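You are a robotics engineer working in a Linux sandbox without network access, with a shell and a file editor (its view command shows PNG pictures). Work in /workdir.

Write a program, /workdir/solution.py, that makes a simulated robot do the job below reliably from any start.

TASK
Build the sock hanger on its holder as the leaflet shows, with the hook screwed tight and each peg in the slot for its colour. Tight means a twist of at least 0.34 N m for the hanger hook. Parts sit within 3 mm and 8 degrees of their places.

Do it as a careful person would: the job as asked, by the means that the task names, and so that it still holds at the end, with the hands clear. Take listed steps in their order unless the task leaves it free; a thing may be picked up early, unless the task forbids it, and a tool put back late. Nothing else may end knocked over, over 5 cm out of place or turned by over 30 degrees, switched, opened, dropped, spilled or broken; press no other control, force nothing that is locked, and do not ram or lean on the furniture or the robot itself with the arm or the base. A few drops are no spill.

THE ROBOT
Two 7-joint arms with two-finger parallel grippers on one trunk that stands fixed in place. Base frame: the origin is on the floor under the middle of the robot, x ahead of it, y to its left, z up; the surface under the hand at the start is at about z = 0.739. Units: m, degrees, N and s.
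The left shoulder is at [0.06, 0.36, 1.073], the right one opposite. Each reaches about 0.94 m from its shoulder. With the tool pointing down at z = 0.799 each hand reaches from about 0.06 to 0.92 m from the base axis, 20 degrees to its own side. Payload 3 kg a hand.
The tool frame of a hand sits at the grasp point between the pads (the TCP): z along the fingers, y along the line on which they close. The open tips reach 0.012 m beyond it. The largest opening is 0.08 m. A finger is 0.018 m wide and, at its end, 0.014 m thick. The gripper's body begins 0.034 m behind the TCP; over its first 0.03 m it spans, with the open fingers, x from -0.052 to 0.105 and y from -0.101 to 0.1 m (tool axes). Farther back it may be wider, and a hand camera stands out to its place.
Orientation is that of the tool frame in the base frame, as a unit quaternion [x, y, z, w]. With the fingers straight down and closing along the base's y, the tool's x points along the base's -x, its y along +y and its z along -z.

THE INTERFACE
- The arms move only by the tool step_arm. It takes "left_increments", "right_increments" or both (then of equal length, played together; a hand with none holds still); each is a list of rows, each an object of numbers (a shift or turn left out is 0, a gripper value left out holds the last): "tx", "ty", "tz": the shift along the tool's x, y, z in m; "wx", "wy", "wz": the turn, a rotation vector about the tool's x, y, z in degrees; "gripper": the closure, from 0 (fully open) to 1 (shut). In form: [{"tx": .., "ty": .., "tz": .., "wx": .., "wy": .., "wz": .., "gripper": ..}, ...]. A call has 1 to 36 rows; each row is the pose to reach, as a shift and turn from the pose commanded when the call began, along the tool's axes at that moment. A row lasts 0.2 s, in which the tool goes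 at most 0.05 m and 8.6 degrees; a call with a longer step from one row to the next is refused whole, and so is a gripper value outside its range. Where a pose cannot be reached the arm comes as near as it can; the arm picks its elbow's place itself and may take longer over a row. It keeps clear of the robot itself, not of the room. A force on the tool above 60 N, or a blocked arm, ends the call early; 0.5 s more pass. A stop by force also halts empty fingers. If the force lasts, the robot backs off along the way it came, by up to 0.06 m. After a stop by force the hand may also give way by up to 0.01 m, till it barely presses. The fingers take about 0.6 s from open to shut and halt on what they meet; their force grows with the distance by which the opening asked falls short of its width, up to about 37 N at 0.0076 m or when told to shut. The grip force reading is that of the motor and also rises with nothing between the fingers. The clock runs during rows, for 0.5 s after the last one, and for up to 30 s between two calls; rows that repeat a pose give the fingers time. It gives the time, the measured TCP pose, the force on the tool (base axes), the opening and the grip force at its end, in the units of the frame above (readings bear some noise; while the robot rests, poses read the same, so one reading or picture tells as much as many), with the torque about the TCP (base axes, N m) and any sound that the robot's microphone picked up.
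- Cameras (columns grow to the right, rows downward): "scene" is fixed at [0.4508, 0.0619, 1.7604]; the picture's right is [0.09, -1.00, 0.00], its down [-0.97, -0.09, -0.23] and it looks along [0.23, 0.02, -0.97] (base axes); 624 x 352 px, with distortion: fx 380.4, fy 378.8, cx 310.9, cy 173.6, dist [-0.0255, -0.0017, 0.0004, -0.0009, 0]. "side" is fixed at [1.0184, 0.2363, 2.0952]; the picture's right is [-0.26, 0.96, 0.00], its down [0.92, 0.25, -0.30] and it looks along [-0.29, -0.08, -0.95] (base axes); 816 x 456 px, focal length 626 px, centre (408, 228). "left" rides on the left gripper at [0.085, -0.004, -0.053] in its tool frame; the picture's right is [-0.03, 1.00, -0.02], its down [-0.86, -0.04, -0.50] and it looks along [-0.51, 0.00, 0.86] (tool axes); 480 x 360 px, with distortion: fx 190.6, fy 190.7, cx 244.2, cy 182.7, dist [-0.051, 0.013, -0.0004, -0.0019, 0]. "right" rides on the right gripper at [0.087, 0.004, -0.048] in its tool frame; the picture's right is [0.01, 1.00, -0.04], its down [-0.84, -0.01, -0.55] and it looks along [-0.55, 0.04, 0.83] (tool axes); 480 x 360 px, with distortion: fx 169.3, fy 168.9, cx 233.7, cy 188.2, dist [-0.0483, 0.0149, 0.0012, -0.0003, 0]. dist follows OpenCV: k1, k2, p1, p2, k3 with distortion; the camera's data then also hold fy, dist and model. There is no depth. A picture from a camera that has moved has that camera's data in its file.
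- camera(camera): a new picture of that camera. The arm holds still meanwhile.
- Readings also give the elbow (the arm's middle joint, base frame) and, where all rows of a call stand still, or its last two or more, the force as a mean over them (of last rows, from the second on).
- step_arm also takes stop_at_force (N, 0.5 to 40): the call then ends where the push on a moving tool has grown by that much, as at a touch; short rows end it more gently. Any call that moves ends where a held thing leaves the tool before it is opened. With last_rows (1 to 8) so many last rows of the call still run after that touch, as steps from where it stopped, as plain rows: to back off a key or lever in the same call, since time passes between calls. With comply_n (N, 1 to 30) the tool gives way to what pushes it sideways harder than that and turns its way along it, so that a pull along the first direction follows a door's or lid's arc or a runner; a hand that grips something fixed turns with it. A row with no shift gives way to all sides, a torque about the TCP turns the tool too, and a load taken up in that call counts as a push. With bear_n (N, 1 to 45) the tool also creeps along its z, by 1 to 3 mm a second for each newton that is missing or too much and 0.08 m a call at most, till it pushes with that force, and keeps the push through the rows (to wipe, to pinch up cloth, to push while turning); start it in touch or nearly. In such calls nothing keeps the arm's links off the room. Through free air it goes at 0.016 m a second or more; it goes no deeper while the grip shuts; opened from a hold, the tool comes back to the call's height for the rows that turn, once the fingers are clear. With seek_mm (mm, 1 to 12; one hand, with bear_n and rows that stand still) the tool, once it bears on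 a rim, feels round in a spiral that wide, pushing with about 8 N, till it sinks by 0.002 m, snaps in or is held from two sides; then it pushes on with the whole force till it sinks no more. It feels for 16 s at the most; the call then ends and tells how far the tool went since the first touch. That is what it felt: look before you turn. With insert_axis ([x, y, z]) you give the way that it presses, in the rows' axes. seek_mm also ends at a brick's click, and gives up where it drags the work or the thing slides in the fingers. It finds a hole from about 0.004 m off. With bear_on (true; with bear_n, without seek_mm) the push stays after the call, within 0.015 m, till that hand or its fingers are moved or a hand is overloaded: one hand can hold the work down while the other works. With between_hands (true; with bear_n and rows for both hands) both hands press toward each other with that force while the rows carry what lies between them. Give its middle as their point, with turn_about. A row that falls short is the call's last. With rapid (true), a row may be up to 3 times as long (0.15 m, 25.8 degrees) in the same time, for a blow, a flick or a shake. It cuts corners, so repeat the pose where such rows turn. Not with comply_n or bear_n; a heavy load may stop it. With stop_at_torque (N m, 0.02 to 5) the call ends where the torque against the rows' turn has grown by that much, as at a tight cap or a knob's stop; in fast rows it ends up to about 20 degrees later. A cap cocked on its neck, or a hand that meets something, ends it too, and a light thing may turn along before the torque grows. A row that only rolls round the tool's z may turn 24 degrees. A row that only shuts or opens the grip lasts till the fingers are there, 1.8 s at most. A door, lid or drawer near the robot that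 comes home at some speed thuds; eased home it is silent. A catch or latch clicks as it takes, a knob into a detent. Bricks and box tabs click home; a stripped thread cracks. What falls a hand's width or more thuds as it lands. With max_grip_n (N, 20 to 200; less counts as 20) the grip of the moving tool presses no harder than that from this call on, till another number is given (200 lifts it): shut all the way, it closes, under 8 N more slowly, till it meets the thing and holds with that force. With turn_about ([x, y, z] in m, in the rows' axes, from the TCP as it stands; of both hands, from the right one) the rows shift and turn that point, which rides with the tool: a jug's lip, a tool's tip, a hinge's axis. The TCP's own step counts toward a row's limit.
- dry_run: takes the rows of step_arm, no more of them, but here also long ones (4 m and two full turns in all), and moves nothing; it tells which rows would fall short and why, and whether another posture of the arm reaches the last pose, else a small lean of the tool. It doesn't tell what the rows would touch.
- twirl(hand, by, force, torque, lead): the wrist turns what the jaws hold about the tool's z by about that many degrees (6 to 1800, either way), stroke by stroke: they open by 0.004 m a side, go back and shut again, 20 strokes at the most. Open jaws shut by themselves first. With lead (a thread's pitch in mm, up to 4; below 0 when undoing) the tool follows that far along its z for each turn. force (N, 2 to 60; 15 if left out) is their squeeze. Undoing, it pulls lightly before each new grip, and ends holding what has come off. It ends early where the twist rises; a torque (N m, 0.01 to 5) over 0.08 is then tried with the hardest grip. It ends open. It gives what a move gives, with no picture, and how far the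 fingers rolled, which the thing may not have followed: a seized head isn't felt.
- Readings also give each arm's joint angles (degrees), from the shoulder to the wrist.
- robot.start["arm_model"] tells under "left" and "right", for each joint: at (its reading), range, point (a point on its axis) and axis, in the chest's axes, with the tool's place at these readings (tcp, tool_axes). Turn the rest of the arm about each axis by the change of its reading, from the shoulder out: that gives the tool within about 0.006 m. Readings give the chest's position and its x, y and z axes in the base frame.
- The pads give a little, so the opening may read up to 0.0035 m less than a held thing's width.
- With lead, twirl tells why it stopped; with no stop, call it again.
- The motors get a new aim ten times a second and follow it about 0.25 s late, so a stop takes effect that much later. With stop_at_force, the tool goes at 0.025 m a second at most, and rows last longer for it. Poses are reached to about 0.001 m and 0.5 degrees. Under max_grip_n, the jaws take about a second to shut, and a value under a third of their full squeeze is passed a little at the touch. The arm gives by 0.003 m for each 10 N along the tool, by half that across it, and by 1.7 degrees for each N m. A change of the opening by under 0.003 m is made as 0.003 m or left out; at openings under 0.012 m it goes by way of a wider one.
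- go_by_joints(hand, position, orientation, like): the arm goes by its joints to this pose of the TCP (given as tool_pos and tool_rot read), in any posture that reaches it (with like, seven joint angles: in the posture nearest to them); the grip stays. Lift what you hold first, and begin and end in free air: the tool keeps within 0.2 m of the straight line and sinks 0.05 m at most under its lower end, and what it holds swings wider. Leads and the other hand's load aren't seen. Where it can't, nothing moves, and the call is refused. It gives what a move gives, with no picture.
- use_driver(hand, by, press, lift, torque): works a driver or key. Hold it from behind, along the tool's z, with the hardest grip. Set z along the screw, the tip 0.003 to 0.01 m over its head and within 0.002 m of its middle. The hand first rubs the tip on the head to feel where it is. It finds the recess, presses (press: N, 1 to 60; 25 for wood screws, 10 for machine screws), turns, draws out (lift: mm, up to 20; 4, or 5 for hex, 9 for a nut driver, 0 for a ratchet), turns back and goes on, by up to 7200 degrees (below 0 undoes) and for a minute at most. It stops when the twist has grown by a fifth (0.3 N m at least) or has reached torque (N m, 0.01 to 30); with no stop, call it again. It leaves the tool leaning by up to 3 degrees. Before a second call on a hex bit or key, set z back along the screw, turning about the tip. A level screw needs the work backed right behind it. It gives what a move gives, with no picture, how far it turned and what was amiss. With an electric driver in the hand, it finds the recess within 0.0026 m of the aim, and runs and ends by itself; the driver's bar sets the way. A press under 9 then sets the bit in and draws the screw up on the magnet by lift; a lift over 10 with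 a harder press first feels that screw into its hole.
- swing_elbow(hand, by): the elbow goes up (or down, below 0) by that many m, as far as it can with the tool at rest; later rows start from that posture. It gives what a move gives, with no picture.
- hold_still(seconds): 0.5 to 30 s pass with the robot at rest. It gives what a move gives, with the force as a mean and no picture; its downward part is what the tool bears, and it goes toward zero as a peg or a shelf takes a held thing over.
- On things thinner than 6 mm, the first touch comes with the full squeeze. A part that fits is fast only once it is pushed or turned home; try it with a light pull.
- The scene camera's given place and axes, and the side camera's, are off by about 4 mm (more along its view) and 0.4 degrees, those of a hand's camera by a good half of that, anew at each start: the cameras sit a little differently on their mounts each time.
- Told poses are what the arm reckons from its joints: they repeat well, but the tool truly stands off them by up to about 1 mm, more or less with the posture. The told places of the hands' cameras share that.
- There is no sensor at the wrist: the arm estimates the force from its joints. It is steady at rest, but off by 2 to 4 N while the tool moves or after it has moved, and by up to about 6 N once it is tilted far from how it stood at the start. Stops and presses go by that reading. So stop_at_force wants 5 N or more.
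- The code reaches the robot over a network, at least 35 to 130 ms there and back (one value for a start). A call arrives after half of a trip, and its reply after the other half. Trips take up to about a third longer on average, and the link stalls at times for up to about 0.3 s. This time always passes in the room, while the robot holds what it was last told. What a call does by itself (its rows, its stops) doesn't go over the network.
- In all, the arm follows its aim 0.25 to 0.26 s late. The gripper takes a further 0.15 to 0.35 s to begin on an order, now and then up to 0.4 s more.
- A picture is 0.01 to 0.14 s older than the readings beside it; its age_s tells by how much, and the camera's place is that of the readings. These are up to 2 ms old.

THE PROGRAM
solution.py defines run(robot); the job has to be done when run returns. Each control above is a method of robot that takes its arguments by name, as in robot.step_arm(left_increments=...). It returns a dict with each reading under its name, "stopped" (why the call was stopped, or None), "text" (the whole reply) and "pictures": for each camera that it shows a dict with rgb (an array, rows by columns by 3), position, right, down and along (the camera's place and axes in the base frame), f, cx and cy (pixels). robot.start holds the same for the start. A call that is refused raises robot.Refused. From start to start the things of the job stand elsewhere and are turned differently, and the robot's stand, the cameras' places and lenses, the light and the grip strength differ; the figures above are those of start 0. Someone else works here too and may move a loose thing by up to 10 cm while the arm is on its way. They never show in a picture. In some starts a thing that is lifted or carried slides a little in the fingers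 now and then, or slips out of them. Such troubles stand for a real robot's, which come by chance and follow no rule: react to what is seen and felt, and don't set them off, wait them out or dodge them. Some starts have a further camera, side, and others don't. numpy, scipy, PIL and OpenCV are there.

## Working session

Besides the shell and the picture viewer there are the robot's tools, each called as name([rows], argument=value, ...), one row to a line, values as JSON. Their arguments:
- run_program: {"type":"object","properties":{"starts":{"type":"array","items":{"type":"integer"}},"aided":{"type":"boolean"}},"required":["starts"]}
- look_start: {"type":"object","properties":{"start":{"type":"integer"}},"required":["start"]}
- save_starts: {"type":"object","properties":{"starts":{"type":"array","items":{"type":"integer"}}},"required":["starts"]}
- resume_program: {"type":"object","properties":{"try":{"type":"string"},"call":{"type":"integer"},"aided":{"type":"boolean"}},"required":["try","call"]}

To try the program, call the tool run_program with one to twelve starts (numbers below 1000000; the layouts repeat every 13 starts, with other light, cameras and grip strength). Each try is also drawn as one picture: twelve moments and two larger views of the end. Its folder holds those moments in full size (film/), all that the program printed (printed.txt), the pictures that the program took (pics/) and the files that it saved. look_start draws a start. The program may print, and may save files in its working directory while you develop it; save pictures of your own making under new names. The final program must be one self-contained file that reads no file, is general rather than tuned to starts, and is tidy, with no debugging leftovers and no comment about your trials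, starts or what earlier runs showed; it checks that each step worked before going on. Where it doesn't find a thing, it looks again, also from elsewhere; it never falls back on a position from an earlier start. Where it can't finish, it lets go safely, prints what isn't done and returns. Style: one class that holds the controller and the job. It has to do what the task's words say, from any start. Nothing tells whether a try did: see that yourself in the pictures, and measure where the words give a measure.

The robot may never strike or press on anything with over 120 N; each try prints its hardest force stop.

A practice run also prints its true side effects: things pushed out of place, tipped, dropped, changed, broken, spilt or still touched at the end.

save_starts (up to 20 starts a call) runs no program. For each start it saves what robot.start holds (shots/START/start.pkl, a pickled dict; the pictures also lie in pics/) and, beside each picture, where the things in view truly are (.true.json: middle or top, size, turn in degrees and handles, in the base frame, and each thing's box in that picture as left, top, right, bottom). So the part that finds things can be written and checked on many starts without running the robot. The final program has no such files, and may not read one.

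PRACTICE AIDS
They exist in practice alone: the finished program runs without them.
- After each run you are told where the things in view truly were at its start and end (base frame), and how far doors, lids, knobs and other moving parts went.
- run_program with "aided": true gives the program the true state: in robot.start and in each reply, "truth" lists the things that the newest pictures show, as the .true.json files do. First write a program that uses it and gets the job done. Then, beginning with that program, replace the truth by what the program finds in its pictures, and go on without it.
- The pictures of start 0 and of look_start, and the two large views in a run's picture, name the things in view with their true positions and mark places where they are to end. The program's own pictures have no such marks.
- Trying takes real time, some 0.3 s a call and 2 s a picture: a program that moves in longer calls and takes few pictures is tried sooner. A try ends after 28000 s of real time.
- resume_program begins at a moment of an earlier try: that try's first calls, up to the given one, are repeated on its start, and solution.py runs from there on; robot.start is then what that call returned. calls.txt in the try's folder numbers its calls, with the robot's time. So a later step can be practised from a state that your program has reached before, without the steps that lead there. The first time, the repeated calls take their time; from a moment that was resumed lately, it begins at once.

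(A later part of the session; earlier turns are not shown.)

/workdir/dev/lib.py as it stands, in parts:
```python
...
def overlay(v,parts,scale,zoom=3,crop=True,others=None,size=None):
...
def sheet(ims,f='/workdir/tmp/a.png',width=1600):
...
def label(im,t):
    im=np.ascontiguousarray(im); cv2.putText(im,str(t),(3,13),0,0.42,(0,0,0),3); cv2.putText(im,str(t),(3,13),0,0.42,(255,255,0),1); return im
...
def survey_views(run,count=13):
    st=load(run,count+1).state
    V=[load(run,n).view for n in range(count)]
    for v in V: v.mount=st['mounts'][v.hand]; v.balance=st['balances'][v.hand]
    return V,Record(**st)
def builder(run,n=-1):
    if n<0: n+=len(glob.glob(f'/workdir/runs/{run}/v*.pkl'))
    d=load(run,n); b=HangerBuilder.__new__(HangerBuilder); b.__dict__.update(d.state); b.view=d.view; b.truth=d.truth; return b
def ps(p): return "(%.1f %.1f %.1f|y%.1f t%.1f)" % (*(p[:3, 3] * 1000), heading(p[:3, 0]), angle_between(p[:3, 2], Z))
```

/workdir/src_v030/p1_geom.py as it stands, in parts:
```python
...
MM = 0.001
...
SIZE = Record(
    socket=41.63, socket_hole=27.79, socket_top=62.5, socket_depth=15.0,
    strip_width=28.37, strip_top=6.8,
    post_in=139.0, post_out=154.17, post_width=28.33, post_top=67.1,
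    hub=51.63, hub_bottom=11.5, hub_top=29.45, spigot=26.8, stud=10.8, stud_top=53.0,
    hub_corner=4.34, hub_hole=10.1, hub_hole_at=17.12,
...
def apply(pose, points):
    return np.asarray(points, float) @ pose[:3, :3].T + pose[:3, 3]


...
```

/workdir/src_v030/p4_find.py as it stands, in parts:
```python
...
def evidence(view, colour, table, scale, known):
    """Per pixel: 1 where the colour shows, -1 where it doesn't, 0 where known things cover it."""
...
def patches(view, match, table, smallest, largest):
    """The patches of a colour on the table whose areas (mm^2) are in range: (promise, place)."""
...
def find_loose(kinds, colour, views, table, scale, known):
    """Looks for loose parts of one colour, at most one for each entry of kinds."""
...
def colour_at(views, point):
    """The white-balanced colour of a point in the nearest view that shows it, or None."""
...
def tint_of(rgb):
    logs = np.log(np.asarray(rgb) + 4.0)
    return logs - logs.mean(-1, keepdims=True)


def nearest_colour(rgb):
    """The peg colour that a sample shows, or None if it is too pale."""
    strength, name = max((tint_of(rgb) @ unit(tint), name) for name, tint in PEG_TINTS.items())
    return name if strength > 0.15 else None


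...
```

```bash
cd /workdir/dev && cat > t1.py <<'EOF'
from lib import *
for run in ('032_start54','032_start67'):
    b=builder(run)
    print(run,b.scale,b.table)
    for p in b.parts:
        if p.kind!='peg': print('  ',p.kind,p.colour,ps(p.pose))
EOF
python t1.py; sed -n 14,40p ../src/p4_find.py; sed -n 92,315p ../src/p4_find.py
```

```text
032_start54 0.9913056908818164 0.7364735881247367
   holder None (723.9 162.8 736.5|y49.8 t0.0)
   rack None (769.2 -114.6 736.5|y57.2 t0.0)
   rack None (614.1 -137.1 736.5|y95.2 t0.0)
   leaflet None (875.6 222.9 736.5|y7.3 t30.0)
   hook teal (581.7 102.5 763.3|y125.5 t94.0)
   arm white (922.5 -2.2 805.8|y-89.3 t86.1)
   arm white (785.9 109.5 804.0|y-40.7 t0.0)
   arm white (662.3 215.5 804.0|y139.8 t0.0)
   arm white (776.3 224.5 804.3|y49.0 t0.2)
   hub teal (724.5 162.6 787.0|y48.9 t0.0)
032_start67 0.9911000332838746 0.7369716596671599
   holder None (724.1 163.5 737.0|y49.8 t0.0)
   rack None (769.1 -113.9 737.0|y57.1 t0.0)
   rack None (614.0 -136.6 737.0|y95.1 t0.0)
   leaflet None (875.5 223.5 737.0|y7.2 t30.0)
   hook teal (581.8 104.4 762.2|y115.6 t93.8)
   arm white (968.4 -5.3 746.7|y179.6 t90.0)
   arm white (663.1 216.2 804.5|y139.1 t0.0)
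   arm white (671.6 101.3 804.0|y-130.8 t0.2)
   arm white (777.2 224.2 804.5|y49.1 t0.0)
   hub teal (724.2 163.2 787.5|y49.1 t0.0)
def colour_match(rgb, colour):
    """How well white-balanced pixels match a colour of the kit, from 0 to 1."""
    red, green, blue = np.moveaxis(np.log(rgb + 4), -1, 0)
    if colour == "teal":
        return ramp(green - red, 0.1, 0.35) * ramp(blue - green, 0.22, 0.12) * ramp(blue - green, -0.5, -0.3)
    if colour == "blue":
        return ramp(blue - red, 0.1, 0.35) * ramp(blue - green, 0.08, 0.2)
    if colour == "red":
        return ramp(red - green, 0.55, 0.8)
    if colour == "yellow":
        return ramp(green - blue, 0.5, 0.75) * ramp(red - green, 0.36, 0.22)
    return ramp(rgb.min(-1) / (rgb.max(-1) + 1), 0.62, 0.8)


def colour_map(view, colour, table):
    rgb = cv2.GaussianBlur(np.float32(view.rgb * view.balance), (0, 0), 0.6)
    match = colour_match(rgb, colour)
    pixels, shown = project(view, level_grid(table, 0.02)[8:-10])
    if shown.any():
        ground = np.median(sample(rgb, pixels)[shown], axis=0)
        if colour == "white":
            match *= ramp(rgb.min(-1) / ground.min(), 1.15, 1.6)
        elif colour_match(ground, colour) > 0.1:
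            match *= ramp(rgb.max(-1) / ground.max(), 1.15, 1.5)
    return match.astype(np.float32)


def silhouette(kind, pose, view, scale):
    """The part's filled outline in a picture, cropped, with the crop's first pixel."""
    shape = model(kind)
    pixels = project(view, apply(pose, scale * shape.corners))[0].clip(-200, 1000)
    corner = np.floor(pixels.min(0)).astype(int)
    mask = np.zeros(np.ceil(pixels.max(0) - corner).astype(int)[::-1] + 1, np.uint8)
    for piece in np.split(np.int32(16 * (pixels - corner)), shape.piece_ends):
        cv2.fillConvexPoly(mask, cv2.convexHull(piece), 1, shift=4)
    return mask, corner


def crop(image, corner, size):
    """A window of an image, zero where it lies outside."""
    return cv2.warpAffine(image, np.float32([[1, 0, -corner[0]], [0, 1, -corner[1]]]),
                          (int(size[0]), int(size[1])), flags=cv2.INTER_NEAREST)


def evidence(view, colour, table, scale, known):
    """Per pixel: 1 where the colour shows, -1 where it doesn't, 0 where known things cover it."""
    match = 2 * colour_map(view, colour, table) - 1
    for part in known:
        if project(view, apply(part.pose, scale * model(part.kind).corners))[1].any():
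            mask, corner = silhouette(part.kind, part.pose, view, scale)
            covered = cv2.dilate(crop(mask, -corner, match.shape[::-1]), np.ones((3, 3))) > 0
            may_show = part.kind in ("holder", "rack") or part.colour not in (colour, None)
            match[covered] = match[covered].clip(-0.1, 1 if may_show else 0)
    for box in grown(finger_boxes(view.opening), 3 * MM) if view.tool is not None else ():
        pixels = project(view, apply(view.tool, list(product(*box.T))))[0]
        cv2.fillConvexPoly(match, cv2.convexHull(np.int32(pixels)), 0)
    return match


def patches(view, match, table, smallest, largest):
    """The patches of a colour on the table whose areas (mm^2) are in range: (promise, place)."""
    _, labels, stats, centres = cv2.connectedComponentsWithStats(np.uint8(match > 0.2))
    places = on_level(view, centres, table + 0.015)
    local = apply(inverse(camera_of(view)), places)
    areas = stats[:, 4] * (local[:, 2] / MM / view.focal[0]) ** 2 * unit(local)[:, 2]
    inside = (places[:, :2] > AREA[0]).all(1) & (places[:, :2] < AREA[1]).all(1)
    whole = (stats[:, :2] > 0).all(1) & (stats[:, :2] + stats[:, 2:4] < match.shape[::-1]).all(1)
    promises = whole + np.bincount(labels.ravel(), match.ravel()) / stats[:, 4] * areas / (areas + 2 * smallest)
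    return [(promises[n], places[n]) for n in range(1, len(areas)) if inside[n] and smallest < areas[n] < largest]


def silhouette_score(part, views, matches, scale):
    """The evidence under the part's outline, and the outline's area."""
    score = area = 0
    for view, match in zip(views, matches):
        mask, corner = silhouette(part.kind, part.pose, view, scale)
        under = crop(match, corner, mask.shape[::-1]) * mask
        score, area = score + under.sum(), area + np.abs(under).sum()
    return score, max(area, 1)


def guesses(kind, view, match, place, table, scale, count):
    """The resting poses near a place whose outlines cover the evidence best."""
    margin = int(0.05 * view.focal[0] / np.linalg.norm(camera_of(view)[:3, 3] - place))
    found = []
    for rest, yaw in product(rests(kind), range(0, 360, 6 if kind == "arm" else 12)):
        part = new_part(kind, shift([*place[:2], table]) @ turn(Z, yaw) @ scaled(rest, scale))
        mask, corner = silhouette(kind, part.pose, view, scale)
        window = crop(match, corner - margin, np.array(mask.shape[::-1]) + 2 * margin)
        _, score, _, at = cv2.minMaxLoc(cv2.matchTemplate(window, np.float32(mask), cv2.TM_CCORR))
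        middle = middle_of(part, scale)
        moved = on_level(view, project(view, middle)[0] + at - margin, middle[2])[0]
        found.append((score, shift(moved - middle) @ part.pose))
    return unlike_poses(kind, [pose for _, pose in sorted(found, key=lambda entry: -entry[0])], 40, count)


def unlike_poses(kind, poses, angle, count):
    """The first so many poses that are turned from each other by more than an angle."""
    chosen = []
    for pose in poses:
        if len(chosen) < count and all(gap(twin, other)[1] > angle for twin in twins(kind, pose) for other in chosen):
            chosen.append(pose)
    return chosen


def twins(kind, pose):
    """The poses in which a part looks the same."""
    return [pose @ turn(Z, 360 * n / SYMMETRY[kind]) for n in range(SYMMETRY[kind])]


def look_alikes(part):
    """Poses that a fit can mistake for one another: an arm slid along itself or turned end for end."""
    slides = product((0, 180), (0, -6, 6, -13, 13, -19, 19)) if part.kind == "arm" else [(0, 0)]
    return [part.pose @ turn(Z, yaw) @ shift(x * MM * X) for yaw, x in slides]


def best_match(candidates, views, matches, table, scale, known, tumbled=False):
    """Fits each of the guessed parts to the pictures, and gives the one that explains them best."""
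    heights = relief(known, table, scale)[1]
    for part in candidates:
        lean = 8 if tumbled or part.kind == "hook" else 0
        fit([part], views, scale, (10, 10, 5 if tumbled else 0.3, lean, lean, 10), (5, 4, 3), known)
        result = fit([part], views, scale, (3, 3, 1, lean, lean, 5), (3, 2, 2), known)
        score, area = silhouette_score(part, views, matches, scale)
        part.share = result.share * (result.count > 30 and lowest_of(part, scale) > table - 5 * MM)
        part.cover = score / area
        floats = depth_in(heights, apply(part.pose, scale * part_points(part.kind))).max() < -5 * MM
        part.merit = max(score, 0) * part.share ** 2 * (0.4 if floats else 1.2 if is_upright(part) else 1)
    return max(candidates, key=lambda part: part.merit)


def identify(kinds, views, matches, place, table, scale, known):
    """The part that best explains the patch at a place, or None."""
    best = best_match([new_part(kind, pose) for kind in kinds for view, match in zip(views[:2], matches)
                       for pose in guesses(kind, view, match, place, table, scale, 6)], views, matches, table, scale, known)
    best = best_match([new_part(best.kind, pose) for pose in look_alikes(best)], views, matches, table, scale, known)
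    if best.share < 0.55 or best.cover < 0.3:
        return None
    if is_upright(best):
        best.pose = levelled(shift((table - best.pose[2, 3]) * Z) @ best.pose)
    return best


def find_loose(kinds, colour, views, table, scale, known):
    """Looks for loose parts of one colour, at most one for each entry of kinds."""
    kinds, found, tried = list(kinds), [], []
    while kinds:
        matches = {id(view): evidence(view, colour, table, scale, known + found) for view in views}
        seeds = [seed for view in views
                 for seed in patches(view, matches[id(view)], table, 450, 14000)]
        part = None
        for _, place in sorted(seeds, key=lambda seed: -seed[0]):
            if sum(np.linalg.norm(place - other) < 0.03 for other in tried) > 1 or len(tried) > 20:
                continue
            chosen = best_views(views, place, known, scale)
            shown = [matches[id(view)] for view in chosen]
            there = [crop(match, project(view, place)[0] - 12, (25, 25)).max() > 0.5 for view, match in zip(chosen, shown)]
            if np.mean(there) > 0.6:
                part = identify(sorted(set(kinds)), chosen, shown, place, table, scale, known + found)
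                if part is not None:
                    break
                tried.append(place)
        if part is None:
            break
        part.colour = colour
        found.append(part)
        kinds.remove(part.kind)
    return found


def votes_for(points, views, matches):
    """How many pictures show the colour at each point; one that shows another colour counts twice against it."""
    votes = 0
    for view, match in zip(views, matches):
        pixels, shown = project(view, points)
        votes += shown * sample(np.minimum(match, 2 * match), pixels)
    return votes


def slender(votes, cell):
    """Votes on a grid, less those for a volume far thicker than an arm, which a pale floor gives."""
    return votes - 2 * ndimage.gaussian_filter(votes.clip(-2, 3), 0.024 / cell).clip(0)


def colour_spots(colour, views, near, ground, scale, known):
    """Places on or over the ground where several pictures show a colour that known things don't explain."""
    matches = [evidence(view, colour, near[2], scale, known) for view in views]
    for view, match in zip(views, matches):
        if colour == "white" and match.max() > 0:
            match[match > 0] *= depth_in(ground, on_level(view, np.argwhere(match > 0)[:, ::-1], near[2]) * (1, 1, 0))
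    grid = np.array([level_grid(near[2] + z * MM, 6 * MM) for z in range(6, 125, 7)])
    votes = votes_for(grid, views, matches)
    votes = slender(votes, 6 * MM) if colour == "white" else votes
    mass = ndimage.gaussian_filter((votes - 1).clip(0, 2), 2)
    promises, places = mass * (mass > 0.005) / (0.15 + np.linalg.norm(grid - near, axis=-1)), []
    while promises.any() and len(places) < 12:
        places.append(grid[np.unravel_index(promises.argmax(), promises.shape)])
        promises[np.linalg.norm((grid - places[-1]) * (1, 1, 0.5), axis=-1) < 0.07] = 0
    return places


def tumbled_guesses(kind, views, matches, place, table, scale):
    """Poses of any tilt near a place in which a part keeps within the colour in all pictures, by random climbs."""
    cell, random = 3 * MM, np.random.default_rng(len(views))
    corner = np.r_[place[:2] - 50 * cell, table - 2 * cell]
    grid = corner + cell * np.moveaxis(np.indices((101, 101, 64)), 0, -1)
    votes = votes_for(grid, views, matches)
    votes = slender(votes, cell) if kind == "arm" else votes
    votes = ndimage.gaussian_filter(np.where(grid[..., 2] < table, -2, votes.clip(-2)), 0.7)
    points = scale * inner_points(kind)

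    def scores_of(turns, middles):
        cells = np.int32((points @ turns.transpose(0, 2, 1) + middles[:, None] - corner) / cell + 0.5)
        return votes[tuple(cells.clip(0, np.array(votes.shape) - 1).T)].mean(0)

    chances = np.exp(2 * votes - (np.linalg.norm(grid - place, axis=-1) / 0.05) ** 2).ravel()
    middles = random.choice(grid.reshape(-1, 3), 3000, p=chances / chances.sum())
    turns = Rotation.from_quat(random.normal(size=(3000, 4))).as_matrix()
    scores = scores_of(turns, middles)
    for size in np.geomspace(1, 0.1, 70):
        new_turns = Rotation.from_rotvec(random.normal(0, 0.4 * size, middles.shape)).as_matrix() @ turns
        new_middles = middles + random.normal(0, 0.008 * size, middles.shape)
        new_scores = scores_of(new_turns, new_middles)
        better = new_scores > scores
        turns[better], middles[better], scores[better] = new_turns[better], new_middles[better], new_scores[better]
        best = np.argsort(-scores)[:int(0.97 * len(scores))]
        turns, middles, scores = turns[best], middles[best], scores[best]
    poses = [shift(middle) @ turn(rotation_of(axes)) @ shift(-scale * model(kind).middle) for axes, middle in zip(turns, middles)]
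    return unlike_poses(kind, poses, 20, 30)


def find_tumbled(part, views, place, table, scale, known):
    """The pose of a part that lies near a place in whatever way and on whatever thing, or None."""
    def best_of(poses):
        return best_match([new_part(part.kind, pose) for pose in poses], views, matches, table, scale, known, tumbled=True)

    matches = [evidence(view, part.colour, table, scale, known) for view in views]
    middle = scale * MM * np.mean(SPINE[part.kind], axis=0)
    axis, yaws = (X, (0, 180)) if part.kind == "arm" else (Z, (0,))
    resting = [pose for view, match in zip(views, matches) for pose in guesses(part.kind, view, match, place, table, scale, 3)]
    resting += [pose for rack in known if (rack.kind, part.kind) == ("rack", "peg")
                for pose in rack_places(rack.pose, scale) if np.linalg.norm(pose[:3, 3] - place) < 0.05]
    best = best_of(resting + tumbled_guesses(part.kind, views, matches, place, table, scale))
    best = best_of(best.pose @ shift(middle) @ turn(axis, roll) @ turn(Z, yaw) @ shift(-middle)
                   for roll, yaw in product(range(0, 360, 30), yaws))
    best = best_of(look_alikes(best))
    if best.share < 0.6 or best.cover < 0.35:
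        return None
    return levelled(best.pose) if is_upright(best) else best.pose
```

```bash
cd /workdir/dev && cat > t1.py <<'EOF'
from lib import *
ims=[]
for run in ('032_start54','032_start67'):
    V,st=survey_views(run)
    for n in (1,3,4):
        ims.append(label(overlay(V[n],st.parts,st.scale,zoom=2,crop=False,size=500),run+' %d'%n))
os.remove('/workdir/tmp/a.png'); sheet(ims,width=1520)
EOF
python t1.py; sed -n 53,83p ../src/p3_vision.py; sed -n 389,414p ../src/p4_find.py
```

```text
def in_sight(view, points, parts, scale):
    """Which points the picture shows, hidden neither by the fingers nor by the parts."""
    eye = camera_of(view)[:3, 3]
    seen = project(view, points)[1]
    if view.tool is not None:
        into = inverse(view.tool)
        body = [[(-0.03, -0.11, -0.1), (0.018, 0.11, -0.032)]]
        boxes = np.vstack([grown(finger_boxes(view.opening), 2 * MM), body])
        seen &= ~hidden_by(boxes, (), apply(into, eye), apply(into, points))
    for part in parts:
        shape, into = model(part.kind), inverse(part.pose)
        origin, local = apply(into, eye) / scale, apply(into, points) / scale
        rays = local - origin
        nearest = (-rays @ origin / (rays ** 2).sum(1)).clip(0, 1)
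        near = seen & (np.linalg.norm(origin + nearest[:, None] * rays, axis=1) < shape.reach)
        if near.any():
            seen[near] = ~hidden_by(grown(shape.boxes, -MM), shape.cylinders + MM * np.array([-1, 1, -1]),
                                    origin, local[near])
    return seen


def best_views(views, place, parts, scale):
    """The three views that show most of the ground round a place, from nearby and from above."""
    points = place + 0.035 * np.array(list(product(range(-2, 3), range(-2, 3), [0])))
    merits = []
    for view in views:
        toward = camera_of(view)[:3, 3] - place
        merits.append(in_sight(view, points, parts, scale).mean() ** 3 * toward[2] / (toward @ toward))
    return [views[n] for n in np.argsort(merits)[::-1][:3] if merits[n] >= 0.1 * max(merits)]


def find_leaflet(views, table, scale, known):
    """The leaflet, found as a white sheet of its width that stands on the table, or None."""
    half, lean = SIZE.sheet_width / 2, turn(Y, SIZE.sheet_lean)
    across = np.linspace(12 - half, half - 12, 9)
    inside = [(0, y, 10) for y in across] + [(0, side * (half - 12), z) for side in (-1, 1) for z in (30, 60, 90)]
    outside = [(0, y, -12) for y in across] + [(0, side * (half + 14), z) for side in (-1, 1) for z in (10, 30, 50)]
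    poses = np.array([shift((x, y, table)) @ turned for turned in [turn(Z, yaw) @ lean for yaw in range(-18, 19, 3)]
                      for x in np.arange(0.76, 1.14, 0.01) for y in np.arange(-0.4, 0.5, 0.015)])
    points = placed(poses, MM * np.array(inside + outside))
    total, count = 0, 0.5
    for view in views:
        pixels, shown = project(view, points)
        total, count = total + shown * sample(evidence(view, "white", table, scale, known), pixels), count + shown
    scores = (total / count) @ np.repeat((1, -1), len(inside)) / (2 * len(inside))
    leaflet = new_part("leaflet", poses[scores.argmax()])
    fit([leaflet], views, 1.0, (20, 20, 0, 0, 0, 4), (6, 5, 4, 3, 2), known, leaflet.pose @ inverse(lean))
    return leaflet if scores.max() > 0.3 else None


def table_top(parts, centre, scale):
    """A map of where the table surely is: between the things that stand on it, and to the sides of its centre."""
    points = [apply(part.pose, scale * model(part.kind).points) for part in parts] + [centre + TABLE_SIDES]
    ground = np.zeros(np.int32(cells_of(AREA[1])), np.uint8)
    return cv2.fillConvexPoly(ground, cv2.convexHull(np.int32(cells_of(np.vstack(points))[:, ::-1])), 1)
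```

View /workdir/tmp/a.png

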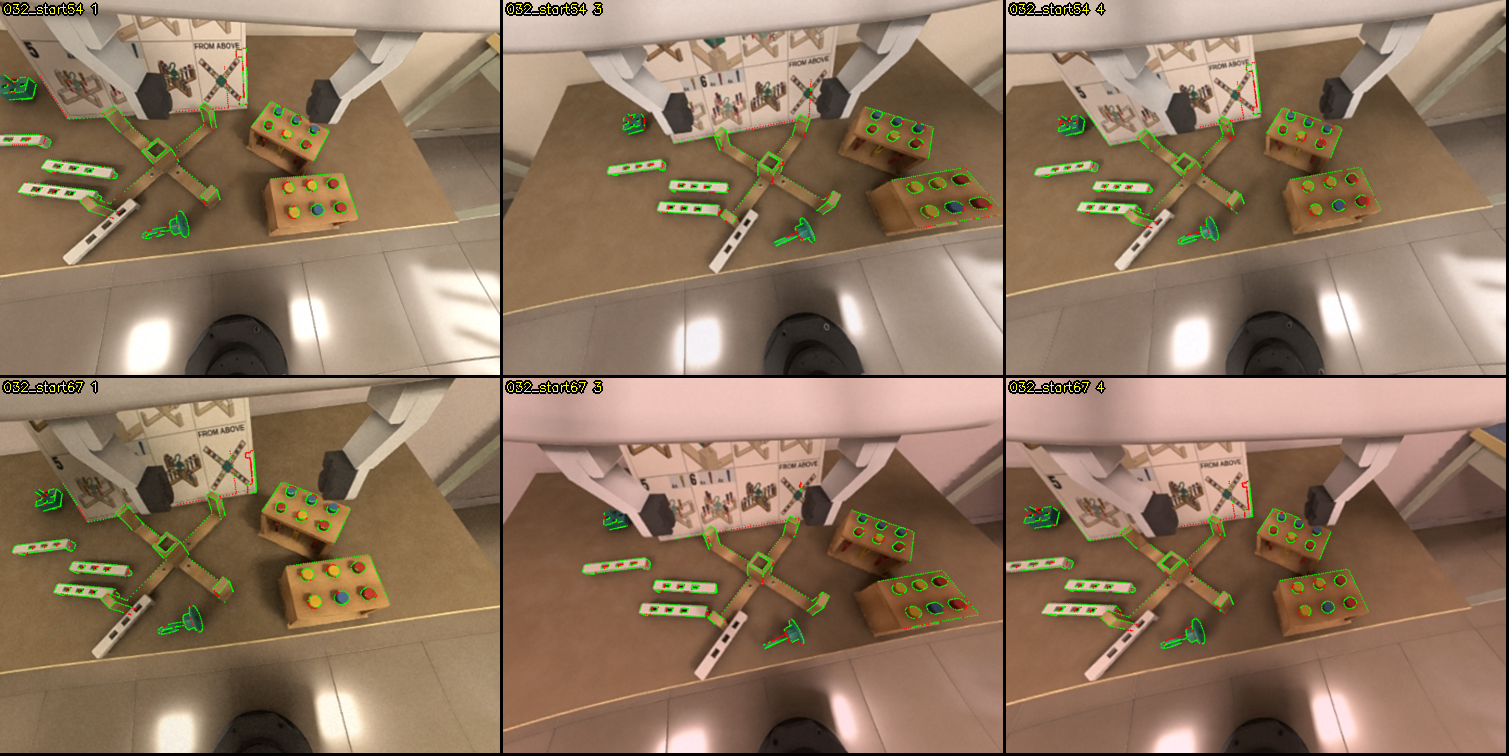

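```bash
cd /workdir/dev && cat > t1.py <<'EOF'
from lib import *
import lib
_id=identify
def identify2(kinds,views,matches,place,*a):
    r=_id(kinds,views,matches,place,*a); print('   id',place,len(views),r and (ps(r.pose),round(r.share,2),round(r.cover,2),int(r.merit))); return r
lib.identify=identify2
for run in ('032_start54','032_start67','030_start2'):
    V,st=survey_views(run)
    known=[p for p in st.parts if p.kind!='arm']
    print(run,ps(st.leaflet.pose))
    seeds=sorted([(s[0],n,s[1]) for n,v in enumerate(V) for s in patches(v,evidence(v,'white',st.table,st.scale,known),st.table,450,14000)],key=lambda s:-s[0])
    print([(round(s[0],2),s[1],np.int32(s[2][:2]*1000).tolist()) for s in seeds[:25]])
    find_loose(['arm']*4,'white',V,st.table,st.scale,known)
EOF
OMP_NUM_THREADS=1 python t1.py | sed 's/np.float..//g'; sed -n 137,146p ../src/p2_shapes.py; sed -n 444,462p ../src/p4_find.py
```

```text
032_start54 (875.6 222.9 736.5|y7.3 t30.0)
[((1.83), 7, [1042, -98]), ((1.77), 2, [972, -60]), ((1.76), 2, [773, 505]), ((1.75), 3, [703, 336]), ((1.75), 2, [702, 333]), ((1.75), 2, [650, 353]), ((1.74), 3, [650, 357]), ((1.74), 3, [774, 506]), ((1.71), 4, [702, 338]), ((1.71), 1, [564, 264]), ((1.7), 6, [702, 332]), ((1.7), 4, [773, 508]), ((1.69), 10, [703, 340]), ((1.68), 4, [651, 365]), ((1.67), 1, [702, 342]), ((1.66), 1, [651, 368]), ((1.64), 5, [648, 353]), ((1.6), 0, [888, -574]), ((1.59), 6, [912, -10]), ((1.59), 12, [698, 327]), ((1.58), 5, [696, 309]), ((1.57), 11, [649, 357]), ((1.56), 12, [773, 498]), ((1.56), 10, [905, -6]), ((1.51), 0, [864, -611])]
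   id [ 0.9725 -0.06    0.7515] 3 ('(922.5 -2.2 805.8|y-89.3 t86.1)', (0.77), (0.41), 381)
   id [0.7736 0.5058 0.7515] 3 ('(772.5 505.8 736.5|y-87.3 t0.0)', (0.86), (0.86), 1139)
   id [0.7031 0.3366 0.7515] 3 ('(702.2 336.2 736.5|y81.5 t0.0)', (0.87), (0.79), 2113)
   id [0.6504 0.3538 0.7515] 3 ('(650.2 355.8 736.5|y81.8 t0.0)', (0.92), (0.84), 1446)
032_start67 (875.5 223.5 737.0|y7.2 t30.0)
[((1.81), 7, [1024, -84]), ((1.79), 2, [977, -64]), ((1.77), 0, [902, -586]), ((1.76), 2, [650, 355]), ((1.76), 2, [773, 508]), ((1.76), 2, [703, 334]), ((1.75), 3, [702, 338]), ((1.74), 3, [650, 360]), ((1.74), 3, [773, 509]), ((1.72), 6, [702, 340]), ((1.71), 4, [702, 341]), ((1.69), 4, [652, 369]), ((1.68), 1, [568, 262]), ((1.67), 9, [703, 337]), ((1.66), 10, [703, 336]), ((1.65), 1, [702, 340]), ((1.65), 5, [647, 355]), ((1.64), 1, [772, 514]), ((1.63), 1, [651, 365]), ((1.58), 12, [698, 332]), ((1.56), 10, [908, -7]), ((1.55), 5, [695, 303]), ((1.55), 12, [773, 502]), ((1.55), 11, [649, 356]), ((1.53), 6, [902, -5])]
   id [ 0.9774 -0.065   0.752 ] 3 ('(968.4 -5.3 746.7|y179.6 t90.0)', (0.71), (0.6), 207)
   id [ 0.9021 -0.5869  0.752 ] 3 None
   id [0.6508 0.356  0.752 ] 3 ('(650.2 356.3 737.0|y81.9 t0.0)', (0.91), (0.89), 1762)
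   id [ 0.9021 -0.5869  0.752 ] 3 None
   id [0.7738 0.5084 0.752 ] 3 ('(772.1 506.4 737.0|y-87.2 t0.0)', (0.85), (0.78), 1141)
   id [0.7031 0.3346 0.752 ] 3 ('(701.9 336.8 737.0|y81.4 t0.0)', (0.9), (0.72), 2408)
030_start2 (871.0 223.4 738.6|y6.6 t30.0)
[((1.79), 2, [772, 506]), ((1.78), 2, [650, 355]), ((1.78), 2, [702, 335]), ((1.78), 3, [702, 337]), ((1.78), 3, [570, 257]), ((1.77), 3, [650, 357]), ((1.76), 3, [772, 504]), ((1.76), 4, [571, 259]), ((1.74), 2, [567, 256]), ((1.73), 4, [701, 337]), ((1.73), 1, [569, 261]), ((1.71), 6, [701, 335]), ((1.7), 1, [701, 339]), ((1.69), 9, [702, 336]), ((1.69), 4, [651, 365]), ((1.69), 10, [701, 333]), ((1.69), 1, [771, 508]), ((1.67), 5, [647, 353]), ((1.66), 1, [651, 366]), ((1.64), 10, [925, -15]), ((1.64), 12, [696, 326]), ((1.62), 12, [771, 493]), ((1.62), 5, [696, 309]), ((1.61), 6, [915, -10]), ((1.6), 12, [646, 356])]
   id [0.7726 0.5069 0.7536] 3 ('(770.5 506.3 738.6|y-87.1 t0.0)', (0.88), (0.96), 1909)
   id [0.6504 0.3555 0.7536] 3 ('(649.4 356.7 738.6|y82.1 t0.0)', (0.93), (0.96), 2389)
   id [0.7026 0.3351 0.7536] 3 ('(701.8 337.4 738.6|y81.6 t0.0)', (0.88), (0.94), 3461)
   id [0.5708 0.2576 0.7536] 3 ('(575.5 253.1 738.6|y-39.9 t0.0)', (0.91), (0.9), 4366)
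def leaflet_model(s):
    """The origin is the middle of the sheet's lower edge; z runs up the sheet and x goes into it."""
    corner = Y * s.sheet_width / 2
    edges = straight_edge(-corner, corner, (-X, -Z), (0, 0), spacing=8.0)
    for side in (-1, 1):
        edges += straight_edge(side * corner, side * corner + 100 * Z, (-X, side * Y), (0, 0), spacing=5.0)
    return edges, [block(2, s.sheet_width + 20, z, z + 10, x=1) for z in np.arange(0, s.sheet_height, 10)], [], []


@lru_cache(maxsize=None)
def read_plan(view, leaflet):
    """The pegs' colours from the hub outward in the leaflet's view from above, or None."""
    sideways, upward = np.meshgrid(np.arange(-110, 111), np.arange(-55, 76))
    sheet = PLAN_VIEW + MM * np.stack([0 * upward, sideways, upward], -1)
    flat = np.float32(sample(view.rgb, project(view, apply(leaflet.pose, sheet))[0]))
    tints = tint_of(flat) - np.median(tint_of(flat[:, 70:150]), axis=(0, 1))
    teal = cv2.GaussianBlur(tints[..., 1] - tints[..., 0], (0, 0), 6) * (np.abs(sideways) < 45) * (np.abs(upward) < 20)
    hub = np.array(np.unravel_index(teal.argmax(), teal.shape)[::-1])
    diagonals = unit(list(product((-1, 1), repeat=2)))
    radii = (SIZE.hub_hole_at - SIZE.tenon_at + SIZE.slot_first + SIZE.slot_pitch * np.arange(3))[:, None, None]
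    tints, readings = cv2.GaussianBlur(np.float32(tints), (0, 0), 1.5), []
    for size, order in product(np.arange(0.34, 0.45, 0.005), permutations(PEG_TINTS)):
        dots = sample(tints, hub + size * radii * diagonals).mean(1)
        wanted = np.array([PEG_TINTS[name] for name in order])
        readings.append((np.sum(dots * unit(wanted - wanted.mean(0))), order))
    score, order = max(readings)
    return order if teal.max() > 0.2 and score > 0.2 else None
```

```bash
cd /workdir; dev/ln 032_start59 1080 1400 190 | grep -v "^ *#\|travel\|look_at\|bear_down\|=press\|work_in" | head -90
```

```text
 PIC 61 left
 refit rack 0.88 n294 /1 d [-0.4 0.8 -0. ] [ 0. 0. -0.1] (650.5 -110.2 732.9|y108.2 t0.0) 
 =confirm False 
 PIC 62 left
 PIC 63 left
 refit rack 0.90 n569 /1 d [ 0.2 -0.5 -0. ] [-0. 0. -0.] (650.6 -110.7 732.9|y108.2 t0.0) 
 =confirm False 
 search peg/yellow(658.6 -62.8 810.1|y108.2 t0.0)
 PIC 64 left
 PIC 65 left
 refit rack 0.87 n538 /1 d [ 0. 0. -0.] [-0. -0. -0.] (650.8 -110.9 732.9|y108.2 t0.0) 
 =confirm False 
 PIC 66 left
 PIC 67 left
 PIC 68 left
 take_note peg/yellow(616.0 -77.1 808.8|y-175.3 t0.0) view68
 =search True cpu7.3
 =pick None cpu7.9
 inspect
 PIC 69 left
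 refit holder 0.80 n186 /3 d [-0. 0. -0.] [-0. 0. -0.] (741.0 117.1 732.9|y51.8 t0.0) 
 refit hub 0.96 n52 /3 d [ 0.1 0.1 -0. ] [-0. 0. 0.2] (741.3 117.1 783.1|y50.2 t0.0) TRUE d[-0.3 -0.1 -0.1] y140.0 t0
 refit arm 0.91 n186 /8 d [-0. 0.1 0. ] [ 0. -0. -0.2] (791.5 178.5 799.9|y50.6 t0.0) TRUE d[ 0.5 -0.5 -1. ] y51.0 t0
 refit arm 0.95 n216 /8 d [ 0.8 -1.4 -0. ] [-0. -0. 0.1] (677.9 166.7 799.9|y141.9 t0.0) TRUE d[ 0.1 0.3 -1. ] y142.0 t0
 refit arm 0.96 n209 /8 d [ 0. 0.3 -0. ] [ 0. -0. -0.] (690.6 54.5 799.9|y-128.2 t0.0) TRUE d[ 0.4 -0.5 -1. ] y-128.0 t0
 refit arm 0.92 n184 /8 d [-0.4 -0.7 0. ] [-0. -0. -0.] (801.6 66.2 799.9|y-39.3 t0.0) TRUE d[ 1.4 -1.2 -1. ] y-39.0 t0
=advance None cpu12.2
advance [4]
 =next_move move[15.1 left peg/yellow(616.0 -77.1 808.8|y-175.3 t0.0) grip(0.0 0.0 14.5|y-135.0 t170.0) end(704.5 72.1 822.1|y-128.2 t0.0) final=yellow peg of arm 3] cpu5.1
 PIC 70 left
 refit peg 0.71 n27 /1 d [ 0.3 0.4 -0. ] [-0. 0. -0.4] (616.3 -76.7 808.8|y-175.7 t0.0) TRUE d[-0.3 -0.3 0.4] y108.0 t0
 PIC 71 left
 refit arm 0.94 n165 /8 d [ 0.3 -0. -0. ] [ 0. -0. 0.] (690.9 54.4 799.9|y-128.2 t0.0) TRUE d[ 0.1 -0.4 -1. ] y-128.0 t0
 =aim (704.7 72.1 836.6|y96.8 t170.0) 
 insert_peg move[15.1 left peg/yellow(704.3 71.9 900.2|y-128.4 t0.2) grip(0.0 0.0 14.5|y-135.0 t170.0) end(704.7 72.1 822.1|y-128.2 t0.0) final=yellow peg of arm 3] (704.7 72.1 836.6|y96.8 t
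 feel_in left 3
 =insert_peg True 
 =insert True 
 =deliver True 
 PIC 72 left
 height_in_place peg/yellow(706.2 70.5 864.9|y-128.1 t1.8) yellow peg of arm 3 view72
 refit arm 0.90 n143 /8 d [ 4.6 -3.3 0. ] [-0. 0. 4.] (695.5 51.1 799.9|y-124.2 t0.0) TRUE d[-0.5 -1.1 -1. ] y-124.0 t0
 refit peg 0.37 n27 /8 d [0. 0. 0.] [-0. -0. 0.] (706.2 70.5 864.9|y-128.1 t1.8) TRUE d[-0.2 -1.4 5.3] y146.0 t1
 PIC 73 left
 height_in_place peg/yellow(706.2 70.5 864.9|y-128.1 t1.8) yellow peg of arm 3 view73
 refit arm 0.94 n192 /8 d [-0.7 -0.1 -0. ] [ 0. -0. 0.] (694.8 51.0 799.9|y-124.2 t0.0) TRUE d[ 0.2 -1. -1. ] y-124.0 t0
 refit peg 0.43 n37 /8 d [0. 0. 0.] [-0. -0. 0.] (706.2 70.5 864.9|y-128.1 t1.8) TRUE d[-0.2 -1.4 5.3] y146.0 t1
 refit arm 0.94 n192 /8 d [-0. -0. -0.] [ 0. -0. 0.] (694.8 51.0 799.9|y-124.2 t0.0) TRUE d[ 0.2 -1. -1. ] y-124.0 t0
 push_home peg/yellow(706.2 70.5 864.9|y-128.1 t1.8) yellow peg of arm 3
 feel_in left
 PIC 74 left
 height_in_place peg/yellow(706.2 70.5 864.9|y-128.1 t1.8) yellow peg of arm 3 view74
 refit arm 0.97 n140 /8 d [-1.2 0.3 -0. ] [ 0. 0. -1.3] (693.6 51.4 799.9|y-125.5 t0.0) TRUE d[ 0.4 -0.4 -1. ] y-126.0 t0
 refit peg 0.46 n28 /8 d [0. 0. 0.] [-0. -0. 0.] (706.2 70.5 864.9|y-128.1 t1.8) TRUE d[-0.2 -1.4 5.3] y144.0 t0
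 refit arm 0.97 n140 /8 d [ 0. -0. -0.] [ 0. 0. -0.] (693.6 51.3 799.9|y-125.5 t0.0) TRUE d[ 0.4 -0.3 -1. ] y-126.0 t0
 push_home peg/yellow(706.2 70.5 864.9|y-128.1 t1.8) yellow peg of arm 3
 feel_in left
 PIC 75 left
 height_in_place peg/yellow(706.2 70.5 864.9|y-128.1 t1.8) yellow peg of arm 3 view75
 refit arm 0.93 n200 /8 d [-0. 1.2 -0. ] [ 0. -0. -0.3] (693.6 52.5 799.9|y-125.8 t0.0) TRUE d[-0.6 -1.5 -1. ] y-126.0 t0
 refit peg 0.39 n32 /8 d [0. 0. 0.] [-0. -0. 0.] (706.2 70.5 864.9|y-128.1 t1.8) TRUE d[-0.2 -1.4 5.3] y144.0 t1
 =sits False cpu2.9
 search peg/yellow(706.2 70.5 864.9|y-128.1 t1.8)
 PIC 76 left
 PIC 77 left
 PIC 78 left
 PIC 79 left
 PIC 80 left
 take_note peg/yellow(707.1 69.4 869.4|y-40.3 t0.0) view80
 height_in_place peg/yellow(706.7 70.7 869.4|y-125.8 t0.0) yellow peg of arm 3 view80
 refit arm 0.73 n170 /8 d [-0. -1.1 0. ] [ 0. 0. -0.1] (693.6 51.5 799.9|y-126.0 t0.0) TRUE d[-0.6 -0.5 -1. ] y-126.0 t0
 refit peg 0.58 n29 /8 d [ 0. -0.1 -46.5] [ 0. 0. -0.] (706.7 69.6 822.9|y-126.0 t0.0) TRUE d[ 0.3 -0.6 47.3] y144.0 t1
 =height_in_place 0.0007901 
 =sits True 
 =search True cpu3.8
 inspect
 PIC 81 left
 refit holder 0.84 n186 /3 d [0. 0.4 0. ] [ 0. -0. 0.] (741.0 117.5 732.9|y51.8 t0.0) 
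 refit hub 0.94 n45 /3 d [0.1 0.1 0. ] [ 0. -0. 2.1] (741.4 117.2 783.1|y52.3 t0.0) TRUE d[-0.4 -1.2 -0.1] y142.0 t0
 refit arm 0.94 n198 /8 d [-2.1 2. 0. ] [ 0. -0. 2.2] (789.4 180.4 799.9|y52.8 t0.0) TRUE d[ 0.6 -0.4 -1. ] y53.0 t0
 refit arm 0.95 n212 /8 d [-1.7 -2.6 -0. ] [0. 0. 2.4] (676.2 164.2 799.9|y144.3 t0.0) TRUE d[-0.2 -0.2 -1. ] y144.0 t0
 refit arm 0.74 n197 /8 d [-0.1 0.9 0. ] [-0. -0. 0.2] (693.5 52.4 799.9|y-125.8 t0.0) TRUE d[-0.5 -1.4 -1. ] y-126.0 t0
 refit arm 0.92 n181 /8 d [2.1 1.9 0. ] [-0. -0. 1.9] (803.7 68.1 799.9|y-37.4 t0.0) TRUE d[ 0.3 -1.1 -1. ] y-38.0 t0
=advance None cpu14.0
advance [4]
 =next_move move[2.9 left peg/yellow(672.1 -103.9 810.1|y108.2 t0.0) grip(0.0 0.0 13.1|y30.0 t180.0) end(775.9 162.5 822.1|y-127.2 t0.0) final=yellow peg of arm 1] 
 PIC 82 left
 refit rack 0.14 n38 /1 d [0. 0. 0.] [-0. 0. 0.] (650.8 -110.9 732.9|y108.2 t0.0) 
 =confirm False 
 PIC 83 left
```

```bash
cd /workdir/dev && sed -n 415,443p ../src/p4_find.py; cat > t1.py <<'EOF'
from lib import *
run='032_start59'
V,st=survey_views(run)
pegs=[p for p in st.parts if p.kind=='peg']
for p in pegs:
    pt=apply(p.pose,MM*SIZE.head_height*Z); c=colour_at(V,pt)
    print(ps(p.pose),p.colour,c.round(0),tint_of(c).round(2),[ (n,nearest_colour(x)[0]) for n,v in enumerate(V) for x in [colour_at([v],pt)] if x is not None])
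EOF
python t1.py
```

```text
def colour_at(views, point):
    """The white-balanced colour of a point in the nearest view that shows it, or None."""
    patch = point + 2 * MM * np.array([X, Y, -X, -Y, 0 * X])
    for view in sorted(views, key=lambda view: np.linalg.norm(camera_of(view)[:3, 3] - point)):
        if in_sight(view, patch, [], 1.0).all():
            return np.median(sample(view.rgb, project(view, patch)[0]), axis=0) * view.balance
    return None


def tint_of(rgb):
    logs = np.log(np.asarray(rgb) + 4.0)
    return logs - logs.mean(-1, keepdims=True)


def nearest_colour(rgb):
    """The peg colour that a sample shows, or None if it is too pale."""
    strength, name = max((tint_of(rgb) @ unit(tint), name) for name, tint in PEG_TINTS.items())
    return name if strength > 0.15 else None


def share_out_colours(samples):
    """Names the colours of samples that hold equally many of each peg colour."""
    tints = tint_of(samples)
    names = list(PEG_TINTS) * (len(samples) // len(PEG_TINTS))
    wanted = np.array([PEG_TINTS[name] for name in names])
    costs = np.linalg.norm((tints - tints.mean(0))[:, None] - (wanted - wanted.mean(0)), axis=-1) ** 2
    return [names[n] for n in linear_sum_assignment(costs)[1]]


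(820.8 -152.1 810.1|y94.6 t0.0) red [178.  76.  61.] [ 0.61 -0.2  -0.41] [(0, 'r'), (3, 'r'), (6, 'r'), (7, 'r'), (9, 'r'), (10, 'r')]
(775.9 -155.7 810.1|y94.6 t0.0) blue [ 67. 102. 143.] [-0.38  0.03  0.36] [(0, 'b'), (3, 'b')]
(817.3 -109.3 810.1|y94.6 t0.0) blue [ 94. 114. 138.] [-0.18 -0.    0.19] [(0, 'b'), (1, 'b'), (3, 'b'), (4, 'b'), (6, 'b'), (7, 'b'), (9, 'b'), (10, 'b')]
(772.5 -112.8 810.1|y94.6 t0.0) yellow [216. 179.  73.] [ 0.41  0.23 -0.64] [(0, 'y'), (1, 'y'), (3, 'y'), (4, 'y'), (6, 'y'), (9, 'y'), (10, 'y')]
(813.9 -66.4 810.1|y94.6 t0.0) red [173.  74.  60.] [ 0.61 -0.2  -0.4 ] [(1, 'r'), (2, 'r'), (3, 'r'), (4, 'r'), (6, 'r'), (7, 'r'), (9, 'r'), (10, 'r')]
(769.0 -70.0 810.1|y94.6 t0.0) blue [ 93. 114. 145.] [-0.21 -0.01  0.22] [(0, 'b'), (1, 'b'), (3, 'b'), (4, 'b'), (6, 'b'), (9, 'b'), (10, 'b')]Traceback (most recent call last):
  File "/workdir/dev/t1.py", line 7, in <module>
    print(ps(p.pose),p.colour,c.round(0),tint_of(c).round(2),[ (n,nearest_colour(x)[0]) for n,v in enumerate(V) for x in [colour_at([v],pt)] if x is not None])
                                                                  ~~~~~~~~~~~~~~~~~^^^
TypeError: 'NoneType' object is not subscriptable
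```

```bash
cd /workdir/dev && sed -i 's/nearest_colour(x)\[0\]/str(nearest_colour(x))[0]/' t1.py && python t1.py | tail -6
```

```text
(685.4 -144.9 810.1|y108.4 t0.0) red [173.  51.  40.] [ 0.86 -0.31 -0.54] [(0, 'r'), (1, 'r'), (3, 'r'), (4, 'r'), (7, 'r'), (8, 'N')]
(642.7 -159.1 810.1|y108.4 t0.0) yellow [214. 175.  40.] [ 0.6   0.41 -1.01] [(0, 'y'), (1, 'y'), (3, 'y'), (4, 'y'), (7, 'N'), (8, 'N')]
(671.8 -104.0 810.1|y108.4 t0.0) yellow [235. 244. 188.] [ 0.06  0.1  -0.16] [(0, 'y'), (1, 'y'), (3, 'y'), (4, 'y'), (7, 'y'), (8, 'N')]
(629.1 -118.3 810.1|y108.4 t0.0) blue [ 64. 102. 145.] [-0.41  0.04  0.38] [(0, 'b'), (1, 'b'), (3, 'b'), (4, 'b'), (7, 'N'), (8, 'N')]
(658.2 -63.2 810.1|y108.4 t0.0) yellow [234. 241. 236.] [-0.01  0.02 -0.  ] [(0, 'r'), (1, 'r'), (3, 'r'), (4, 'r'), (7, 'N'), (8, 'r')]
(615.5 -77.5 810.1|y108.4 t0.0) red [235. 256. 277.] [-0.08  0.    0.08] [(0, 'y'), (1, 'y'), (3, 'y'), (4, 'y'), (7, 'N'), (8, 'y')]
```

```bash
cd /workdir
dev/ln 032_start63 1255 1600 200 | grep "next_move\|SLIP\|left the tool\|take_note\|search\|make_room" | cut -c1-220; echo; dev/ln 032_start62 1 1400 230 | grep "=next_move\|left the tool\|take_note\|=search\|make_room\|=sits F\|=pick F" | cut -c1-200
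```

```text
 #614 r 20r [ 783.8 -209.6 951.8] F [0.2, -0.4, 0.7] Tz 0.02 w0.0/32 t950 STOP stopped in row 12 (right hand): the held thing left the tool; the commanded pose is now the measured one {'heard': 'thud'
 search peg/blue(782.7 -207.8 937.3|y130.4 t8.4)
 take_note peg/blue(844.4 -246.8 750.5|y45.8 t85.5) view73
 =search True cpu3.6
 =next_move move[0.7 right peg/blue(753.2 -397.9 818.1|y59.2 t0.0) grip(0.0 0.0 13.2|y180.0 t180.0) end(791.2 -138.5 830.2|y134.1 t0.0) final=blue peg of arm 4] cpu16.3
 =next_move move[0.7 right peg/blue(798.1 -323.1 818.1|y59.3 t0.0) grip(0.0 0.0 13.2|y180.0 t180.0) end(662.9 -134.8 830.2|y43.6 t0.0) final=blue peg of arm 3] cpu12.6
 =next_move move[0.6 right peg/blue(581.1 -299.5 818.1|y73.8 t0.0) grip(0.0 0.0 13.2|y180.0 t180.0) end(673.1 -2.2 830.2|y-52.0 t0.0) final=blue peg of arm 2] cpu9.5
 =next_move None cpu7.7
 make_room peg

 =next_move move[34.5 left arm/white(834.1 41.0 746.4|y-31.5 t0.0) grip(-63.5 -0.0 23.1|y151.5 t180.0) end(750.0 370.0 746.4|y0.0 t0.0) final=station] cpu4.4
 take_note arm/white(751.7 353.5 746.6|y-13.5 t0.0) view19
 =search True cpu8.1
 =next_move move[45.8 left arm/white(918.4 139.5 746.4|y96.4 t0.0) grip(63.5 0.0 30.2|y-66.4 t146.8) end(770.0 450.0 746.4|y150.0 t0.0) final=station] 
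 =pick False 
 =next_move move[46.3 left arm/white(918.3 139.0 746.4|y96.2 t0.0) grip(63.5 0.0 30.2|y-51.2 t146.8) end(770.0 450.0 746.4|y150.0 t0.0) final=station] cpu2.2
 take_note arm/white(881.6 128.0 757.1|y88.8 t88.3) view28
 =search True cpu8.8
 =next_move move[67.5 left arm/white(881.6 128.0 757.1|y88.8 t88.3) grip(63.5 7.8 18.4|y62.0 t54.3) end(756.0 458.1 757.1|y60.0 t90.0) final=station] cpu3.0
 take_note arm/white(748.4 461.0 757.2|y56.4 t89.9) view34
 =search True cpu8.5
 =next_move move[0.7 left hub/teal(758.3 236.7 746.4|y10.1 t0.0) grip(0.0 14.1 27.7|y90.0 t180.0) end(732.9 -33.5 797.9|y41.2 t0.0) final=hub] 
 =next_move move[19.9 left arm/white(748.4 461.0 757.2|y56.4 t89.9) grip(-35.3 11.5 18.1|y-165.0 t90.0) end(618.1 -204.0 817.5|y120.0 t90.0) final=station] cpu5.9
 =next_move move[6.8 right arm/white(618.1 -204.0 817.5|y120.0 t90.0) grip(-35.3 0.0 24.6|y180.0 t150.0) end(795.5 20.8 815.2|y41.2 t0.0) final=arm 1] cpu4.0
 =search False cpu68.7
 =next_move move[6.4 right arm/white(621.5 106.7 746.4|y175.3 t0.0) grip(25.2 0.0 21.7|y180.0 t180.0) end(788.0 -95.4 815.2|y-49.0 t0.0) final=arm 4] cpu3.0
 =sits False 
 take_note arm/white(751.6 -126.5 774.6|y-158.0 t175.9) view93
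 =search True cpu10.4
 =next_move move[0.0 left arm/white(634.6 239.4 746.4|y72.7 t0.0) grip(-20.2 0.0 21.7|y-0.0 t180.0) end(678.4 28.7 815.2|y131.3 t0.0) final=arm 2] cpu4.2
 =next_move move[4.0 left arm/white(751.7 353.5 746.6|y-13.5 t0.0) grip(-20.2 0.0 23.1|y180.0 t170.0) end(795.4 20.7 815.2|y41.3 t0.0) final=arm 1] cpu3.6
 =next_move move[43.2 right arm/white(751.6 -126.5 774.6|y-158.0 t175.9) grip(35.3 -0.0 7.1|y-180.0 t15.0) end(690.0 230.0 769.2|y-150.0 t180.0) final=station] cpu3.3
 =next_move move[26.7 left arm/white(690.0 230.0 769.2|y-150.0 t180.0) grip(-35.3 -0.0 7.1|y0.0 t15.0) end(698.1 244.0 817.5|y-120.0 t90.0) final=station] cpu2.9
 =next_move move[12.8 left arm/white(698.1 244.0 817.5|y-120.0 t90.0) grip(-35.3 0.0 24.1|y180.0 t160.0) end(740.0 140.0 746.4|y-120.0 t0.0) final=station] cpu3.4
 take_note arm/white(689.9 252.0 817.5|y-26.4 t90.0) view110
 =search True cpu7.6
 =next_move move[10.1 right arm/white(689.9 252.0 817.5|y-26.4 t90.0) grip(-35.3 0.0 24.1|y-0.0 t160.0) end(787.3 -96.2 815.2|y-49.2 t0.0) final=arm 4] 
 make_room arm
 take_note arm/white(1102.3 -257.2 813.5|y-17.6 t89.0) view125
 =search True cpu22.6
 =next_move None cpu4.6
 make_room arm
```

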